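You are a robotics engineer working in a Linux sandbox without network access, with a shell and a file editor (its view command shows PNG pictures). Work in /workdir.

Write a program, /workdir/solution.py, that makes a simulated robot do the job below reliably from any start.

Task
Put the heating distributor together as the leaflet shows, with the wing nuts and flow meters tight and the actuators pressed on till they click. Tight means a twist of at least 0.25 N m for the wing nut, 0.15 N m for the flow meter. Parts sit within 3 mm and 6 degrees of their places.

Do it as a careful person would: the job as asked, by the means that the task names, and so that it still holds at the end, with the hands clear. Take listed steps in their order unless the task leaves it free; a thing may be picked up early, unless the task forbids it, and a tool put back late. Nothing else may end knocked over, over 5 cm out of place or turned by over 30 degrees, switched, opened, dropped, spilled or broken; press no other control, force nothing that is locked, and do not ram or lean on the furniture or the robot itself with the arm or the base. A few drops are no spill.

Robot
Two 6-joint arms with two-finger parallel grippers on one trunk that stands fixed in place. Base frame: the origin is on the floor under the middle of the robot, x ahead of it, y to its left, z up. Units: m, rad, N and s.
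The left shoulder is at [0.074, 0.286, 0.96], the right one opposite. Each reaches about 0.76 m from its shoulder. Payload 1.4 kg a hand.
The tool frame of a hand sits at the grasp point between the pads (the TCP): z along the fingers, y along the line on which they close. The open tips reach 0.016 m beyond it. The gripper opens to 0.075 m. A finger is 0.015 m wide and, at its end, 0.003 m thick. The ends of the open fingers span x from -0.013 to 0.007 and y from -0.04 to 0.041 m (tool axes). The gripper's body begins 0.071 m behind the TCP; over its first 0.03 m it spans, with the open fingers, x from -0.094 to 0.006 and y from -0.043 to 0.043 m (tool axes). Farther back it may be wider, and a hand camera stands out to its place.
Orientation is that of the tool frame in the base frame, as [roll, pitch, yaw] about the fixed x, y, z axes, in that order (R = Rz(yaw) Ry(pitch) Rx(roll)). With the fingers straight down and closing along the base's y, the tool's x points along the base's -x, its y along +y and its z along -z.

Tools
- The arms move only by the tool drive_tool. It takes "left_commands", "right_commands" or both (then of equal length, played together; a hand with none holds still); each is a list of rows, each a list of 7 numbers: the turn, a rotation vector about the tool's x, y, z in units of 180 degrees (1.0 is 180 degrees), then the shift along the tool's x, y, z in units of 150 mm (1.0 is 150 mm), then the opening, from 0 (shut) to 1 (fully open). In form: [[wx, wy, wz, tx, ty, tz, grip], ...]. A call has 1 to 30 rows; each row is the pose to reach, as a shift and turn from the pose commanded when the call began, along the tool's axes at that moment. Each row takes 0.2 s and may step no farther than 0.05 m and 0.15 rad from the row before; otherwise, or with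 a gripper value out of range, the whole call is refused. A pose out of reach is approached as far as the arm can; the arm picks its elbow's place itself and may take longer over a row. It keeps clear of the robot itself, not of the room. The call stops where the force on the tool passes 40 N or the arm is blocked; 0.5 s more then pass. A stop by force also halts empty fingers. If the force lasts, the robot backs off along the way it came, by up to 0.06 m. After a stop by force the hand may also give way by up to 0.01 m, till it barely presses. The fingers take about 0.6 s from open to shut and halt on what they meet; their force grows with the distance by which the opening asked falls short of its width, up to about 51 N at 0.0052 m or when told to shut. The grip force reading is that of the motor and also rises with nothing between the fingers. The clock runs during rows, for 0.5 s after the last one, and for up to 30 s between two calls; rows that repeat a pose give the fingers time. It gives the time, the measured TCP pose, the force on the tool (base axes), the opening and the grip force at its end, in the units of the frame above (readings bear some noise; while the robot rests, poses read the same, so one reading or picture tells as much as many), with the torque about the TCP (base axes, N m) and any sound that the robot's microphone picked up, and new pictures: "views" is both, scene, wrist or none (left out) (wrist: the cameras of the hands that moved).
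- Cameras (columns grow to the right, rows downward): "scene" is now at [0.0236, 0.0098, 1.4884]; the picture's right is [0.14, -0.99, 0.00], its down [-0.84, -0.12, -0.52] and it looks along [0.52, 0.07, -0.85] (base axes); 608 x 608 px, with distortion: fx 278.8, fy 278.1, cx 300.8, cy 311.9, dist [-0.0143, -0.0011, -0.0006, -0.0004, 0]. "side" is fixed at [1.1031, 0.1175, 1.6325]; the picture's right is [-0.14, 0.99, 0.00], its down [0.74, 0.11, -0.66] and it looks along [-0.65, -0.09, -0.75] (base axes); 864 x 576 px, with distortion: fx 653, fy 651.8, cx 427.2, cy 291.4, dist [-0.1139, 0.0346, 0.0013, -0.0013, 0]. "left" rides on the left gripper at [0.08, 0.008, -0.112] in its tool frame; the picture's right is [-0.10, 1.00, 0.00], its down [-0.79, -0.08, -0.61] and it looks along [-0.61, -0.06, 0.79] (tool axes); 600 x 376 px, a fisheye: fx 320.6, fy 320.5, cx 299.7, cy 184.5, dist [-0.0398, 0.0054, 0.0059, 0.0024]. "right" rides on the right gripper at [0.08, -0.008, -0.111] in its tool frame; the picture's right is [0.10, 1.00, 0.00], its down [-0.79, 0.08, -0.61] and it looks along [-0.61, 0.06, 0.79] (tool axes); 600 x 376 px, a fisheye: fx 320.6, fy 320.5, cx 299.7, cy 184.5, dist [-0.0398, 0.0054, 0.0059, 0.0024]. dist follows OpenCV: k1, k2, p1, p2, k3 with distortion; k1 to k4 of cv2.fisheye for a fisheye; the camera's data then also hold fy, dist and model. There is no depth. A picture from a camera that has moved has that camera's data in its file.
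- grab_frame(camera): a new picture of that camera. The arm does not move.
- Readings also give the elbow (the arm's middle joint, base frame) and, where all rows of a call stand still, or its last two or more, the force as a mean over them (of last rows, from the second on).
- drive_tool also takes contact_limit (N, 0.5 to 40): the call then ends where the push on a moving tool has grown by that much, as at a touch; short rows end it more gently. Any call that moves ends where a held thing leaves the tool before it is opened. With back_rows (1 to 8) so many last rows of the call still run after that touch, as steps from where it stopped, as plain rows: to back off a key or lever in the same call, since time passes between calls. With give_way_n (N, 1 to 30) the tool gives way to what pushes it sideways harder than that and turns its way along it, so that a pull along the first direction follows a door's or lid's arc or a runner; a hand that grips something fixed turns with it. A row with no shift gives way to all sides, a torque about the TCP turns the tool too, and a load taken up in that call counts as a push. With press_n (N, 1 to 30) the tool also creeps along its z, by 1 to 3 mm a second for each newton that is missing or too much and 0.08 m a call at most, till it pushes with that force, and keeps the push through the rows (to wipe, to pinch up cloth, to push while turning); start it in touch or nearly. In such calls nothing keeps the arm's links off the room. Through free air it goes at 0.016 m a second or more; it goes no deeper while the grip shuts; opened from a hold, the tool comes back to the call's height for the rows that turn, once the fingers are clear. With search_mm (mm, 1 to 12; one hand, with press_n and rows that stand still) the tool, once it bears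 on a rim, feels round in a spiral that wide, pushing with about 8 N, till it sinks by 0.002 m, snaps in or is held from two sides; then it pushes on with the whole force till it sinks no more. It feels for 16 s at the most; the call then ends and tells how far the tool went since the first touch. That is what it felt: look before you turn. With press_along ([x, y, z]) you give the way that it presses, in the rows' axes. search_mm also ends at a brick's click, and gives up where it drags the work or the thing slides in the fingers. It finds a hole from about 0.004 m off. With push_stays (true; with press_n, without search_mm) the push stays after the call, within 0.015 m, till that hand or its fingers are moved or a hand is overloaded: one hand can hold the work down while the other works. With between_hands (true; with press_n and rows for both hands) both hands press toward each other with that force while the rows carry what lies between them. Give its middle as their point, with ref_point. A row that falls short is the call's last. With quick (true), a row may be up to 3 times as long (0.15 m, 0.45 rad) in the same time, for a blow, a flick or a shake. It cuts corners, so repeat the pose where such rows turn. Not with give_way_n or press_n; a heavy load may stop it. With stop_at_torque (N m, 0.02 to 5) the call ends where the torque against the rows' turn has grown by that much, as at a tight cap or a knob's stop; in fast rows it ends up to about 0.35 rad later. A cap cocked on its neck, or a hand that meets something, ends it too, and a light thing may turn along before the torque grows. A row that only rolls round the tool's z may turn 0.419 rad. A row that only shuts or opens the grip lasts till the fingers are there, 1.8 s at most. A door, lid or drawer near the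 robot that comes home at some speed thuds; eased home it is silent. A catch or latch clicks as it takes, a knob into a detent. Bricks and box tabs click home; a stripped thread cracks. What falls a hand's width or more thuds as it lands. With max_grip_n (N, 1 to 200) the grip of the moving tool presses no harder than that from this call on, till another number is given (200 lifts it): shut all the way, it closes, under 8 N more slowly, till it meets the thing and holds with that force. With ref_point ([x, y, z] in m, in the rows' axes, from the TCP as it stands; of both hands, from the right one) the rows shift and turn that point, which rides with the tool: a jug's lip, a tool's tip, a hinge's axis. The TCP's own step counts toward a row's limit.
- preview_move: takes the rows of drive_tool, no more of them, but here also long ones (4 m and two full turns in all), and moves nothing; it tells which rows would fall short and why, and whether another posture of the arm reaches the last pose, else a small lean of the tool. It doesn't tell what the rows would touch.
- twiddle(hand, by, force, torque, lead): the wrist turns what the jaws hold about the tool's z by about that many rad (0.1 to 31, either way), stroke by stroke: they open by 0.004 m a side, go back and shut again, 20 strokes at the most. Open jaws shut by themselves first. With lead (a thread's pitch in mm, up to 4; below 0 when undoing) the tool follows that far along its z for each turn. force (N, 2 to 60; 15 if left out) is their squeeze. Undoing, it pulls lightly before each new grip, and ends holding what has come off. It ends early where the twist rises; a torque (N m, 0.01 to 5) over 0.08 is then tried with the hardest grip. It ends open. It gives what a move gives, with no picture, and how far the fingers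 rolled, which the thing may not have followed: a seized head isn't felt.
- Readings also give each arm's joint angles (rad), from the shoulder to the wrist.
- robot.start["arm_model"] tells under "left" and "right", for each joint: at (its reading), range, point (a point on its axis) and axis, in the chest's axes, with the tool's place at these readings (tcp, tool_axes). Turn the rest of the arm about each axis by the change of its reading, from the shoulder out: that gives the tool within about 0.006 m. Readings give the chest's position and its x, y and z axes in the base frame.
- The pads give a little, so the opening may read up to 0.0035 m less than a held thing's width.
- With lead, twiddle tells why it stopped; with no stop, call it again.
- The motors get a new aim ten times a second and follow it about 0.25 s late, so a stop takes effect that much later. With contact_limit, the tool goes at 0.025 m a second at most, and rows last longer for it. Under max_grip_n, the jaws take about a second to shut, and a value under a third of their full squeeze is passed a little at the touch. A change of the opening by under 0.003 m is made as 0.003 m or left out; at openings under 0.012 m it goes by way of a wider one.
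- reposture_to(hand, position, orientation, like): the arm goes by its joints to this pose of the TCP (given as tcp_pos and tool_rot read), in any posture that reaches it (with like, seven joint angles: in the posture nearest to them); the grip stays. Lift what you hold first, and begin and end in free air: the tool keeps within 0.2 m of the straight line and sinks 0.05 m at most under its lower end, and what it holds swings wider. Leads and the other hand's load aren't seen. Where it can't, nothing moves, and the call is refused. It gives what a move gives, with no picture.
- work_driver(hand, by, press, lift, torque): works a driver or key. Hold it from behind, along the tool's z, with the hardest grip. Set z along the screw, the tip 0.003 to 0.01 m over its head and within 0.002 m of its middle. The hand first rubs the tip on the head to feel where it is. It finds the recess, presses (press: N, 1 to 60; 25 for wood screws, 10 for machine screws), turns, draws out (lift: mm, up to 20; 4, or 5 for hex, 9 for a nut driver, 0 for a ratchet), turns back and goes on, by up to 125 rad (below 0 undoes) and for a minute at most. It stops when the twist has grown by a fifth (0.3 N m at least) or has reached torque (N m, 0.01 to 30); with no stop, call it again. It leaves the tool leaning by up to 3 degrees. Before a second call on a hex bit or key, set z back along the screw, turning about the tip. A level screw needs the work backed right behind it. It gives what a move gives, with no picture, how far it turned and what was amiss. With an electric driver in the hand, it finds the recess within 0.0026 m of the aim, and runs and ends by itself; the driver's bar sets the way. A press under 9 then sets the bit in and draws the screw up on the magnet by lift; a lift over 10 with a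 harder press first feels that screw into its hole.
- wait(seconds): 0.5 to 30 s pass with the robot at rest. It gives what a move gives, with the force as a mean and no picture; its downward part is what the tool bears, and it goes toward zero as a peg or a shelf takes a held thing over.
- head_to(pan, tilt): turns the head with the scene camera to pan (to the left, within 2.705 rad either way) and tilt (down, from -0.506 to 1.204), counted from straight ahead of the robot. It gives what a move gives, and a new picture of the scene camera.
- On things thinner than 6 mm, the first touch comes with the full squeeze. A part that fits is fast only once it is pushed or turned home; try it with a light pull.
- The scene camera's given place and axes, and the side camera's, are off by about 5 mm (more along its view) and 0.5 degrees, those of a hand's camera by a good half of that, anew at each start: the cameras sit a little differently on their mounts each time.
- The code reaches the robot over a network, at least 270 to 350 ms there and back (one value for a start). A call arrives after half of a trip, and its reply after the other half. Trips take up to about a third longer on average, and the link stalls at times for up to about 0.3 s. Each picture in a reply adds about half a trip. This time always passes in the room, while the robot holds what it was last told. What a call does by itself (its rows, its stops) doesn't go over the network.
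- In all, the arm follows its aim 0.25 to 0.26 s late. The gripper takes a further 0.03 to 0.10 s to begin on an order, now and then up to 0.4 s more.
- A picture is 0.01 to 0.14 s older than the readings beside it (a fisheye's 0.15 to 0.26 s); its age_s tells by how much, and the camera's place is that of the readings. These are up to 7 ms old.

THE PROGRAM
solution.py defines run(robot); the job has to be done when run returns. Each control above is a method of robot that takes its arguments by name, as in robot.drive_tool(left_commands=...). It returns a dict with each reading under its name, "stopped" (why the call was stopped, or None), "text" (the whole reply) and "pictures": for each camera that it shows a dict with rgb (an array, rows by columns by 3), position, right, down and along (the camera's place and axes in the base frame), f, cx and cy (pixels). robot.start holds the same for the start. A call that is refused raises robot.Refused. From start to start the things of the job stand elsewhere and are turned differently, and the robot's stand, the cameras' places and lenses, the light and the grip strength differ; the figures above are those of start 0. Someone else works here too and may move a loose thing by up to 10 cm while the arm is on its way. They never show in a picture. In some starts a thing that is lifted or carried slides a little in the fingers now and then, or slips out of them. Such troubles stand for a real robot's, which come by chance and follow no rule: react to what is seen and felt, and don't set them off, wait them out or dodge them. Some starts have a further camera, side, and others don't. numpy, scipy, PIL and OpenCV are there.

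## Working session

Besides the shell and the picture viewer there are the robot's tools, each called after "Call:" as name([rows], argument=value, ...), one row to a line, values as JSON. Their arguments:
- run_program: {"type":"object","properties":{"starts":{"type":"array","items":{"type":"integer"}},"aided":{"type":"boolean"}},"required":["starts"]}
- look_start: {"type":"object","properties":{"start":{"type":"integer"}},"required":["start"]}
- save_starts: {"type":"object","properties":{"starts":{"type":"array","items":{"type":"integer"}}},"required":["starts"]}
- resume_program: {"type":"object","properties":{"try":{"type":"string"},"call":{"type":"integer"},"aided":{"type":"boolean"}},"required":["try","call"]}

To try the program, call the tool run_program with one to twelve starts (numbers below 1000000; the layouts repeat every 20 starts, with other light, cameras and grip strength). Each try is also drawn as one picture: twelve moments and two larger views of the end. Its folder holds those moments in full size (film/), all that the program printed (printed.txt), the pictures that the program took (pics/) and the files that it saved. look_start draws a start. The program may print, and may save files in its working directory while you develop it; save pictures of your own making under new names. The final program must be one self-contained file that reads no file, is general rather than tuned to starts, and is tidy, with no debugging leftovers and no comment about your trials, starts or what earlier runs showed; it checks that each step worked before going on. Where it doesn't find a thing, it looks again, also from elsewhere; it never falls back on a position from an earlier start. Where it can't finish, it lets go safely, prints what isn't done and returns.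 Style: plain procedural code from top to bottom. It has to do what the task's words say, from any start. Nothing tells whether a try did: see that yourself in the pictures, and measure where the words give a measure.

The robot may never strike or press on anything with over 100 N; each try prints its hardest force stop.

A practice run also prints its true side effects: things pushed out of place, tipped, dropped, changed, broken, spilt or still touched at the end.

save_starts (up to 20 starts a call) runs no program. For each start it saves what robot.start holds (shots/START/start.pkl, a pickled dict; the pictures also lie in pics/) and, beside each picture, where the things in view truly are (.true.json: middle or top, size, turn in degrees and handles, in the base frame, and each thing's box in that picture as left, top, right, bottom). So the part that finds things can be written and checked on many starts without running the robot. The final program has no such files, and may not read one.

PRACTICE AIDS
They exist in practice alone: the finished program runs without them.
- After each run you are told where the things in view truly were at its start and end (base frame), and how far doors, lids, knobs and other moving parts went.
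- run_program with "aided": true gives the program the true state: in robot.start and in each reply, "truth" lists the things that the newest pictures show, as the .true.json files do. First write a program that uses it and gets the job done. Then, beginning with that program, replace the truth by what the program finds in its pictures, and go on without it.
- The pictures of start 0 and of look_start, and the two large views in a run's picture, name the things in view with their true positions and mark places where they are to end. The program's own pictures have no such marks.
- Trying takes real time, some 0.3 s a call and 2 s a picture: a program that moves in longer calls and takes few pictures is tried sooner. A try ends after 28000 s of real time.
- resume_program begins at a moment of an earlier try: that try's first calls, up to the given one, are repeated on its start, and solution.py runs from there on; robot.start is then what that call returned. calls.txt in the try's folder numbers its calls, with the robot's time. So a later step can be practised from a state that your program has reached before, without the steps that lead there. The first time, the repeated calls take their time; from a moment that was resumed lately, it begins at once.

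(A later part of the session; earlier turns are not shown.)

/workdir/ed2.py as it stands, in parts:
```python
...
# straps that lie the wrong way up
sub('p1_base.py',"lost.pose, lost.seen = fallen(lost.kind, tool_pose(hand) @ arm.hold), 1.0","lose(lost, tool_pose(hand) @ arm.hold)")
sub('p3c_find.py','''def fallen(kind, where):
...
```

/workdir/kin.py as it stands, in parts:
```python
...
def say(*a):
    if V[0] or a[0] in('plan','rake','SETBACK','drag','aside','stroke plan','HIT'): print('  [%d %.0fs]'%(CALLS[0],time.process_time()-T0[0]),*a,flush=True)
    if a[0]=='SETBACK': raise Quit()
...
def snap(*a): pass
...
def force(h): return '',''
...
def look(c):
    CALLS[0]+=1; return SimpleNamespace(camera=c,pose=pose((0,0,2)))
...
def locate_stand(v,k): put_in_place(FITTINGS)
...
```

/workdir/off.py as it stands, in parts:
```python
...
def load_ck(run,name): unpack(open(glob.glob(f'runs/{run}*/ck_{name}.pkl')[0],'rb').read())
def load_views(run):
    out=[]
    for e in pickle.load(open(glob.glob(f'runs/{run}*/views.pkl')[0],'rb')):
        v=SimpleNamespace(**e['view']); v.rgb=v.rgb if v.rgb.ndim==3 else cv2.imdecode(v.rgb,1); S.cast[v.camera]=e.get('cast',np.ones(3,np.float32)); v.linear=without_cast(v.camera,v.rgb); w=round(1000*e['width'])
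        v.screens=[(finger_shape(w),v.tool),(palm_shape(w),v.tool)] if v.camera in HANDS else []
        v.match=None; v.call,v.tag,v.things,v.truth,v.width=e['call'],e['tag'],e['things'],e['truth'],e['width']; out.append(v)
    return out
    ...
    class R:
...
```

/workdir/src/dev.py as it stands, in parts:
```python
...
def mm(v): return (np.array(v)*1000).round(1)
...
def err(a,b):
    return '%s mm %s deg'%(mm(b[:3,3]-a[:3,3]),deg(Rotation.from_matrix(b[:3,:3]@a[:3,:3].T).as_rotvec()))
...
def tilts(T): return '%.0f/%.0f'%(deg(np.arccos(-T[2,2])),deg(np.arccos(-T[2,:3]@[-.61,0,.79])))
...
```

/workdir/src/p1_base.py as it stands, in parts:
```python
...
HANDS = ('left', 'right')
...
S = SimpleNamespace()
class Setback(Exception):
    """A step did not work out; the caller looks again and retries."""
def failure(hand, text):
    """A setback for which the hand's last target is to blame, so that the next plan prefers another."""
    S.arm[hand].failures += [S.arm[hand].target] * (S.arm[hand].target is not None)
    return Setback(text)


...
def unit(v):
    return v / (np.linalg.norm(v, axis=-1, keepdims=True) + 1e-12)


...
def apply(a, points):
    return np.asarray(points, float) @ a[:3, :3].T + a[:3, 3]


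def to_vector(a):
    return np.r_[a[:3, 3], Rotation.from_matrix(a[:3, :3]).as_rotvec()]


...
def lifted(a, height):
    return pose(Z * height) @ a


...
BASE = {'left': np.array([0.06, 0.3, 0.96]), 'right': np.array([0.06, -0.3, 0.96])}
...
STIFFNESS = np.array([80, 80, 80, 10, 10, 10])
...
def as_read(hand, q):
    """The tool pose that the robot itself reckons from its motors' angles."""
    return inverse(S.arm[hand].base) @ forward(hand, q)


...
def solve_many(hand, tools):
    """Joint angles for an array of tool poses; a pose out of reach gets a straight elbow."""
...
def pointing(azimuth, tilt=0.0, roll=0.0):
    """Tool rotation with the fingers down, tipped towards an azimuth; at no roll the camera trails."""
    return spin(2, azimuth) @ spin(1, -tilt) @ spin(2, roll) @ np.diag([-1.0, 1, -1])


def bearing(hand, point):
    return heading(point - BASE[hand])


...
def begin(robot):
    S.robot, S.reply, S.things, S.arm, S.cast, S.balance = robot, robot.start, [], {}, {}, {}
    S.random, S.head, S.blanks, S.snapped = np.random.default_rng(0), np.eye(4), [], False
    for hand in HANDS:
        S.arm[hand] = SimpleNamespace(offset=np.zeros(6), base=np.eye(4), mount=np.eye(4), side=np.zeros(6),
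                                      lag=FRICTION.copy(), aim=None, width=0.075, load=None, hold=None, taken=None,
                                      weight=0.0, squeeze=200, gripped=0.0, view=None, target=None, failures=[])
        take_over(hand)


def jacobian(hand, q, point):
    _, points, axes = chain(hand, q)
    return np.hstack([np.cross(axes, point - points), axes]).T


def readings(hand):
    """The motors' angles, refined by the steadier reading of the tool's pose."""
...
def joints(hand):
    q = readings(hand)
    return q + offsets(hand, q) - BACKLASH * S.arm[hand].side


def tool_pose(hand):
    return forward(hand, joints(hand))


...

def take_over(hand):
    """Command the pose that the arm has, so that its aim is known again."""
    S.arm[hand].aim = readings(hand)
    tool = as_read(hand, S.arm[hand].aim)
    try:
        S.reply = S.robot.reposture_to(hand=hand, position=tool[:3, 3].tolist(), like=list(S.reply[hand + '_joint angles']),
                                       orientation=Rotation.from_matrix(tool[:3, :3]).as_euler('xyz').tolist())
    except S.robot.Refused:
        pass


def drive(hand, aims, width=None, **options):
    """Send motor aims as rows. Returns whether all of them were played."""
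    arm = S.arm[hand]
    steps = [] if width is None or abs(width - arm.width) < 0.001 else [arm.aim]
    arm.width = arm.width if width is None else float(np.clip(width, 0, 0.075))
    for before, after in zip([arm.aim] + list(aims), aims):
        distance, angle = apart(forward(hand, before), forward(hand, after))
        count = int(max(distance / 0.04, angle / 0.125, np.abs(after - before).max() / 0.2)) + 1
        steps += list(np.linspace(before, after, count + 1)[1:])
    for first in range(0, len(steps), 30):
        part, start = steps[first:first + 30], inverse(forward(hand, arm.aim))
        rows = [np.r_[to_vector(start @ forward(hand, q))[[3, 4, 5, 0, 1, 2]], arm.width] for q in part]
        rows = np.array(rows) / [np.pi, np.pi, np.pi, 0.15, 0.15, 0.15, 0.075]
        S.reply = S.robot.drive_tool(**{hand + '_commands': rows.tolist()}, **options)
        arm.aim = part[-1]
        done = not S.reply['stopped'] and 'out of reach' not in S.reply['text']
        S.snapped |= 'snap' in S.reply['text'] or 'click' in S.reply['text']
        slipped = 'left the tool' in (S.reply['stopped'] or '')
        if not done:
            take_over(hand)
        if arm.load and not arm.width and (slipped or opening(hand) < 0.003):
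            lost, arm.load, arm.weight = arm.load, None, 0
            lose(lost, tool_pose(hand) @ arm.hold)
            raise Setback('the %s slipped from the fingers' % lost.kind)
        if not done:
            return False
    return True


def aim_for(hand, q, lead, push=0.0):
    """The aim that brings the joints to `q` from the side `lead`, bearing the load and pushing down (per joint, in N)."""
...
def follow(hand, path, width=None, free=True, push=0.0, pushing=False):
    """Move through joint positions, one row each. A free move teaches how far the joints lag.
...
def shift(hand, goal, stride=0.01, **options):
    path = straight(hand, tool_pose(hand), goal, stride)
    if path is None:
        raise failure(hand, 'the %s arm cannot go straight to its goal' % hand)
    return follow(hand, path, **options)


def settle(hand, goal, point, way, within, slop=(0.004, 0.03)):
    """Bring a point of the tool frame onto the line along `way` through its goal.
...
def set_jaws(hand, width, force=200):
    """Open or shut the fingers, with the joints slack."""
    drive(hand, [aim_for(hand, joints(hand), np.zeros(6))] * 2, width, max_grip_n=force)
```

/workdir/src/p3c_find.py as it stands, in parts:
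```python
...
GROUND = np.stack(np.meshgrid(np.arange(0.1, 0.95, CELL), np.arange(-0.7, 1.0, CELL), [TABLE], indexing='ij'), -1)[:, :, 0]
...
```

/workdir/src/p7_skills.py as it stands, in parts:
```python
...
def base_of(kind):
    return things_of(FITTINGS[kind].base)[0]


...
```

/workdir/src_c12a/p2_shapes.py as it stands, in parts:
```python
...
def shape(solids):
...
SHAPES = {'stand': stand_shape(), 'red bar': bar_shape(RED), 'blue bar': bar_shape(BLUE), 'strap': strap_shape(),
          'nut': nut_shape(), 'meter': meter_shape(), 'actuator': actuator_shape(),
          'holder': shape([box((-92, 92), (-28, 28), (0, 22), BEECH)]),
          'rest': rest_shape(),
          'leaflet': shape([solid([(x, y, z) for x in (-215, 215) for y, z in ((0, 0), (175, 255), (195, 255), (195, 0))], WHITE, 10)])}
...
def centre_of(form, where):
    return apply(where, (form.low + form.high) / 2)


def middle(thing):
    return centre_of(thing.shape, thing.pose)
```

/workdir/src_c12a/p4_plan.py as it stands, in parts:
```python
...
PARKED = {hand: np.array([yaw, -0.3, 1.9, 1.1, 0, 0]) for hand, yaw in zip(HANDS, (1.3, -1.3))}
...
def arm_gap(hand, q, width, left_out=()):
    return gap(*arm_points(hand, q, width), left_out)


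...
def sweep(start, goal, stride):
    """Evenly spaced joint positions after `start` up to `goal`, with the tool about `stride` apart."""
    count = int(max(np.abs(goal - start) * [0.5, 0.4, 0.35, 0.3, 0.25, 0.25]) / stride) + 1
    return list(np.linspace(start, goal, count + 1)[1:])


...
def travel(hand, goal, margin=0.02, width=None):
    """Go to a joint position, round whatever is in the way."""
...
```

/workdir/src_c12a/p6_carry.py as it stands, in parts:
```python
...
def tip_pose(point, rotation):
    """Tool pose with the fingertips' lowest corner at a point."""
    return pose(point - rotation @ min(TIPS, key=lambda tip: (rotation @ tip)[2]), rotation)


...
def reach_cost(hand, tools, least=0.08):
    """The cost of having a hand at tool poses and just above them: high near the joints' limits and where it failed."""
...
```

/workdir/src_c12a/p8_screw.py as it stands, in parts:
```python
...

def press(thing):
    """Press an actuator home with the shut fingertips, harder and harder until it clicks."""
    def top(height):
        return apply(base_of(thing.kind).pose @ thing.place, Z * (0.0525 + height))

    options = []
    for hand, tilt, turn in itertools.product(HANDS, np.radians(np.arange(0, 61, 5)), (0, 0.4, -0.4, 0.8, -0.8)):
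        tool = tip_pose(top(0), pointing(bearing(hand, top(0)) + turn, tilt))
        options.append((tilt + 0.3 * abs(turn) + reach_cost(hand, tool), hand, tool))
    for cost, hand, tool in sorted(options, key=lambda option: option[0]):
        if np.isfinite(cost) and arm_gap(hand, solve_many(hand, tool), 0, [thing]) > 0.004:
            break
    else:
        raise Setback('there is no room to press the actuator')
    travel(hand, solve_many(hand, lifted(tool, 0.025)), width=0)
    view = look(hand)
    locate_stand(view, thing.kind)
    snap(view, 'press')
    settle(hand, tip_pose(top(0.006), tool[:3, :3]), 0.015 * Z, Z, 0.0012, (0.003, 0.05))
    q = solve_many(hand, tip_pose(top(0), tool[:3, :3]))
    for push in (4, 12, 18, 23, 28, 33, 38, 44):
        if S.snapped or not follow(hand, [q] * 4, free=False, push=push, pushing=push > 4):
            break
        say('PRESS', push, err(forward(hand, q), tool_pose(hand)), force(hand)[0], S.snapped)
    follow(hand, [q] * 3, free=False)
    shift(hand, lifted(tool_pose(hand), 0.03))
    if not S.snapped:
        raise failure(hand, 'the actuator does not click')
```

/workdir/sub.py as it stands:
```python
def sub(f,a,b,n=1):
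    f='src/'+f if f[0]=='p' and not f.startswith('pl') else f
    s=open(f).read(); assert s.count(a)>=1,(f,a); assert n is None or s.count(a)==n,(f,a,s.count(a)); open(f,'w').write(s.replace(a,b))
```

```bash
cd /workdir && cat > ed3.py <<'EOF'
exec(open('sub.py').read())
sub('p1_base.py','''def take_over(hand):
    """Command the pose that the arm has, so that its aim is known again."""
    S.arm[hand].aim = readings(hand)
    tool = as_read(hand, S.arm[hand].aim)
''','''def command(hand, aim):
    """Give the motors an aim outright. Rows count from the last aim, which a stop changes and small errors carry off."""
    S.arm[hand].aim, tool = aim, as_read(hand, aim)
''')
sub('p1_base.py','take_over(hand)','command(hand, readings(hand))',2)
sub('p1_base.py','''        count = int(max(distance / 0.04, angle / 0.125, np.abs(after - before).max() / 0.2)) + 1
''','''        count = int(max(distance / 0.04, angle / 0.125, np.abs(after - before).max() / 0.2) / (3 if 'quick' in options else 1)) + 1
''')
s=open('src/p8_screw.py').read()
s=s[:s.index('def press(thing):')]+'''def press_pose(thing, top):
    """The hand and the tool pose for pressing on a point; the wrist is weak, so its lever is kept short."""
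    options = []
    for hand, tilt, turn, roll in itertools.product(HANDS, np.radians(np.arange(0, 61, 3)), *[(0, 0.35, -0.35, 0.7, -0.7)] * 2):
        tool = tip_pose(top, pointing(bearing(hand, top) + turn, tilt, 1.5 * roll))
        lever = np.abs(jacobian(hand, solve_many(hand, tool), top)[2, 3:]).max()
        options.append((45 * max(0.06, lever) + tilt + 0.4 * (abs(turn) + abs(roll)) + reach_cost(hand, tool), hand, tool))
    for cost, hand, tool in sorted(options, key=lambda option: option[0]):
        if np.isfinite(cost) and arm_gap(hand, solve_many(hand, lifted(tool, -0.003)), 0, [thing]) > 0.004:
            return hand, tool
    raise Setback('there is no room to press the actuator')


def press(thing):
    """Press an actuator home with the shut fingertips, harder and harder until it clicks.

    Leaning outwards a little eases the wrist. A push that the joints cannot keep up is given as a short shove.
    """
    def top():
        return apply(base_of(thing.kind).pose @ thing.place, Z * 0.0525)

    hand, tool = press_pose(thing, top())
    travel(hand, solve_many(hand, lifted(tool, 0.025)), width=0)
    view = look(hand)
    locate_stand(view, thing.kind)
    snap(view, 'press')
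    levers = jacobian(hand, solve_many(hand, tool), top())[:3]
    lean = np.clip(-4 * levers[2, 3] - 0.3, 0, 0.25) * unit((top() - BASE[hand]) * [1, 1, 0])
    tool = tip_pose(top() - 0.015 * lean, tool[:3, :3])
    settle(hand, lifted(tool, 0.006), 0.015 * Z, Z, 0.0012, (0.003, 0.05))
    q, effort = solve_many(hand, tool), (lean - Z) @ levers / STIFFNESS
    follow(hand, [q] * 4, free=False, push=4)
    touch = aim_for(hand, q, np.zeros(6))
    for push in (12, 18, 23, 28, 33, 38, 44):
        astray = apply(tool_pose(hand), 0.015 * Z) - apply(tool, 0.015 * Z)
        if S.snapped or np.linalg.norm(astray) > 0.012:
            break
        if push * np.abs(effort).max() < 0.17:
            drive(hand, [touch + push * effort] * 4)
        else:
            drive(hand, [touch + 4 * effort] * 3)
            drive(hand, [touch + share * push * effort for share in (0.55, 1, 1, 1)], quick=True)
        say('PRESS', push, tilts(tool), levers[2, 3].round(2), (push * effort).round(2), mm(astray), force(hand)[0], S.snapped)
    follow(hand, [q] * 3, free=False)
    shift(hand, lifted(tool_pose(hand), 0.03))
    if not S.snapped:
        raise failure(hand, 'the actuator does not click')
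'''
open('src/p8_screw.py','w').write(s)
EOF
python3 ed3.py; grep -n take_over src/*.py kin.py exp*.py | cut -c1-120
cat > exp_drift.py <<'EOF'
def probe(h,tag):
    q0=np.array([0.5*(1 if h=='left' else -1),.7,1.0,.6,0,0]); R=[]
    for s in(1,-1):
        drive(h,[q0+s*.12,q0+s*.08,q0+s*.04,q0,q0,q0]); R.append(readings(h))
    m=np.mean(R,0); say('PROBE',tag,h,(1000*(m-q0)).round(),err(as_read(h,q0),as_read(h,m)))
def main(robot):
    begin(robot); S.clutter=np.ones(GROUND.shape[:2])
    h='right'; follow('left',sweep(joints('left'),PARKED['left'],.035)); a=S.arm[h]
    q0=np.array([-.5,.3,1.3,.6,0,0]); follow(h,sweep(joints(h),q0,.035)); probe(h,'start'); probe(h,'again')
    command(h,a.aim); probe(h,'resync')
    rng=np.random.default_rng(1)
    for k in range(25): follow(h,sweep(joints(h),q0+rng.uniform(-1,1,6)*[.4,.25,.3,.5,.6,1.8],.05))
    probe(h,'moves'); command(h,a.aim); probe(h,'resync')
    for k in range(30): set_jaws(h,.03*(k%2),25)
    probe(h,'jaws'); command(h,a.aim); probe(h,'resync')
    for k in range(40): follow(h,[joints(h)+rng.normal(0,.01,6)])
    probe(h,'small'); command(h,a.aim); probe(h,'resync')
    for k in range(16): follow(h,sweep(joints(h),np.array([-.5,.9,.55,.6,0,0])+rng.uniform(-1,1,6)*[.1,.05,.05,.1,.8,1.2],.05))
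    probe(h,'far'); command(h,a.aim); probe(h,'resync')
EOF
python3 build.py exp_drift.py
```

```text
kin.py:18:def take_over(h): pass
exp_abc.py:24:                if S.reply['stopped']: take_over(h)
exp_abc.py:29:            take_over(h)
```

Call:
run_program(starts=[308])

```text
start 308: the program ran to its end; ended at 369 s after 143 calls; force stops 0; side effects: none; picture: runs/051_start308/film.png
truly, at the start (base frame, m): distributor stand middle [0.572, -0.01, 0.793], turned -95.0 degrees; red flow bar middle [0.57, 0.285, 0.788], turned 14.0 degrees; blue return bar middle [0.549, 0.37, 0.788], turned 14.0 degrees; clamp strap middle [0.541, 0.173, 0.747], turned -86.0 degrees; clamp strap middle [0.43, -0.085, 0.747], turned 0.0 degrees; wing nut middle [0.394, -0.352, 0.748], turned 126.0 degrees; wing nut middle [0.367, -0.006, 0.748], turned 122.0 degrees; flow meter middle [0.562, -0.401, 0.753], turned -119.0 degrees; valve actuator middle [0.665, -0.236, 0.76], turned -104.0 degrees; flow meter middle [0.383, -0.131, 0.753], turned -126.0 degrees; valve actuator middle [0.797, -0.354, 0.76], turned 70.0 degrees; flow meter middle [0.728, -0.141, 0.753], turned -43.0 degrees; valve actuator middle [0.449, -0.261, 0.76], turned -169.0 degrees; thumb screw middle [0.45, -0.545, 0.762], turned -90.0 degrees; thumb screw middle [0.45, -0.587, 0.762], turned -90.0 degrees; thumb screw middle [0.45, -0.629, 0.762], turned -90.0 degrees
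truly, at the end (base frame, m): distributor stand middle [0.572, -0.01, 0.793], turned -95.0 degrees; red flow bar middle [0.57, 0.285, 0.788], turned 14.0 degrees; blue return bar middle [0.549, 0.37, 0.788], turned 14.0 degrees; clamp strap middle [0.541, 0.173, 0.747], turned -86.0 degrees; clamp strap middle [0.43, -0.085, 0.747], turned 0.0 degrees; wing nut middle [0.394, -0.352, 0.748], turned 126.0 degrees; wing nut middle [0.367, -0.006, 0.748], turned 122.0 degrees; flow meter middle [0.562, -0.401, 0.753], turned -119.0 degrees; valve actuator middle [0.665, -0.236, 0.76], turned -104.0 degrees; flow meter middle [0.383, -0.131, 0.753], turned -126.0 degrees; valve actuator middle [0.797, -0.354, 0.76], turned 70.0 degrees; flow meter middle [0.728, -0.141, 0.753], turned -43.0 degrees; valve actuator middle [0.449, -0.261, 0.76], turned -169.0 degrees; fuse board cover middle [0.617, -0.635, 0.763], turned -90.0 degrees; thumb screw middle [0.45, -0.587, 0.762], turned -90.0 degrees; thumb screw middle [0.45, -0.545, 0.762], turned -90.0 degrees
```

```bash
cd /workdir && cut -c1-200 runs/051_start308/log.txt
```

```text
[6 t19] PROBE start right [ 1.  1.  2.  0.  2. -0.] [-0.1  0.6 -1.6] mm [0.  0.2 0. ] deg
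[8 t26] PROBE again right [2. 2. 4. 0. 4. 4.] [-0.3  1.  -3.2] mm [ 0.2  0.4 -0.2] deg
[11 t33] PROBE resync right [ 2.  3. -0. -1.  2. -1.] [ 0.7  0.6 -1.5] mm [-0.1  0.1  0.1] deg
[39 t139] PROBE moves right [0. 6. 1. 2. 2. 0.] [-0.4 -0.1 -3.8] mm [ 0.2  0.5 -0.1] deg
[42 t146] PROBE resync right [ 3. -2.  8. -3.  3.  2.] [-0.3  1.5 -1.9] mm [ 0.1  0.2 -0. ] deg
[74 t219] PROBE jaws right [-2.  1.  3.  3. -1. -0.] [-1.4 -0.4 -2. ] mm [ 0.2  0.3 -0.1] deg
[77 t226] PROBE resync right [ 1.  8. -5.  2.  3.  0.] [ 0.5 -0.5 -3.1] mm [ 0.1  0.3 -0.1] deg
[119 t292] PROBE small right [ 0.  0.  3.  3.  1. -1.] [-0.9  0.4 -1.7] mm [0.1 0.3 0. ] deg
[122 t299] PROBE resync right [-1.  5. -4.  8.  0. -3.] [-0.9 -0.5 -2.4] mm [0.1 0.5 0. ] deg
[140 t361] PROBE far right [ 0.  6. -6.  6. -0.  2.] [ 0.3  0.2 -1.9] mm [ 0.2  0.3 -0. ] deg
[143 t369] PROBE resync right [1. 0. 5. 1. 0. 1.] [-0.8  0.8 -2.5] mm [0.2 0.3 0. ] deg
```

```bash
cd /workdir && grep -n "checkpoint cal" runs/047_start31[69]/log.txt; cat build.py; cat > t.py <<'EOF'
exec(open("off.py").read())
load_ck('047_start316','cal')
for v in load_views('047_start316'):
    if v.call==364: print(to_vector(v.tool).round(5).tolist()); print([(k,centre_of(SHAPES[k],P).round(3)) for k,P in v.things if k in('holder','actuator','strap')])
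print([(t.kind,middle(t).round(3)) for t in S.things if t.kind in('holder','actuator','strap','nut')]); print({h:(a.offset.round(3),to_vector(a.base).round(3)) for h,a in S.arm.items()})
EOF
OMP_NUM_THREADS=1 python3 t.py | cut -c1-500
```

```text
runs/047_start316/log.txt:30:[55 t168] checkpoint cal
runs/047_start319/log.txt:28:[57 t171] checkpoint cal
"""build.py EXPFILE [RUN CHECKPOINT]: development build of solution.py"""
import sys,glob,base64,zlib,pickle
src=''.join(open(f).read() for f in sorted(glob.glob('src/p*.py')))+open('src/dev.py').read()
blob=''
if len(sys.argv)>2:
    f=glob.glob(f'runs/{sys.argv[2]}*/ck_{sys.argv[3]}.pkl')[0]; raw=open(f,'rb').read()
    blob=base64.b64encode(zlib.compress(raw)).decode(); print(f,'call',pickle.loads(raw)[0])
open('solution.py','w').write(src+'RESUME=%r\n'%blob+open(sys.argv[1]).read())
[0.68668, -0.23298, 0.75717, 0.651, 2.36865, -0.25009]
[('holder', array([ 0.546, -0.181,  0.752])), ('strap', array([ 0.604, -0.335,  0.749])), ('strap', array([ 0.467, -0.014,  0.753])), ('actuator', array([ 0.436, -0.351,  0.763])), ('actuator', array([ 0.433, -0.122,  0.762])), ('actuator', array([ 0.618, -0.208,  0.762]))]
[('holder', array([ 0.546, -0.181,  0.752])), ('strap', array([0.401, 0.18 , 0.748])), ('strap', array([0.455, 0.037, 0.748])), ('actuator', array([ 0.436, -0.351,  0.763])), ('actuator', array([ 0.433, -0.122,  0.762])), ('actuator', array([ 0.618, -0.208,  0.762])), ('nut', array([ 0.761, -0.219,  0.748])), ('nut', array([ 0.435, -0.196,  0.749]))]
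{'left': (array([ 0.005,  0.009, -0.002,  0.022,  0.04 ,  0.049]), array([ 0.014,  0.005, -0.003,  0.001, -0.008,  0.   ])), 'right': (array([ 0.   ,  0.01 ,  0.002,  0.055, -0.007,  0.007]), array([ 0.026, -0.004, -0.003, -0.001, -0.013,  0.   ]))}
```

```bash
cd /workdir && ls && wc -l src/*.py
```

```text
b1.pkl
b1.py
b2.py
b3.py
build.py
bundle.py
c1.py
c2.py
c3.py
c4.py
c5.pkl
c5.py
c6.py
c7.pkl
c7.py
c8.pkl
c8.py
cal.pkl
cam0.py
d1.py
d2.pkl
d2.py
d3.py
d3_0.pkl
d3_1.pkl
ds.pkl
ds.py
dump.py
e1.py
e2.py
e3.py
ed1.py
ed2.py
ed3.py
exp.py
exp_abc.py
exp_drift.py
exp_flip.py
exp_full.py
exp_u.py
final.py
final_c11b.py
g1.py
g2.py
g3.py
g4.py
g5.py
g6.py
g7.py
g8.py
g9.py
h1.py
h1_0.pkl
h1_1.pkl
h2.py
h3.py
h4.py
h5.py
h6.py
id1.py
id2.py
id3.py
k.py
k1.py
kd.py
kin.py
kin.sh
lg.sh
lib0.py
log.txt
n1.py
n2.py
nutv.py
off.py
pan.py
pecks.pkl
picks.py
pics
pl.py
q1.py
r1.py
r2.py
r3.py
rl.sh
runs
s1.py
s2.py
s3.py
s4.py
s5.py
s6.py
s7.py
sheet.py
shots
solution.py
src
src_c10a
src_c11a
src_c11b
src_c12_pre
src_c12a
src_c7
src_c9a
start0
sub.py
sv.py
t.py
t1.py
t1.txt
t2.txt
t_210.py
t_308.py
t_blk.py
t_flip.py
t_head.py
t_lay.py
t_loc.py
t_peck.py
t_post.py
t_press.py
t_surv.py
t_surv2.py
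t_tab.py
t_tab2.py
t_wb.py
t_wb2.py
v
vis0.py
woods.pkl
z1.py
z2.py
    83 src/dev.py
   344 src/p1_base.py
   170 src/p2_shapes.py
   204 src/p3_vision.py
    81 src/p3b_match.py
   252 src/p3c_find.py
   158 src/p4_plan.py
   177 src/p5_calib.py
   269 src/p6_carry.py
   356 src/p7_skills.py
   174 src/p8_screw.py
   261 src/p9_job.py
  2529 total
```

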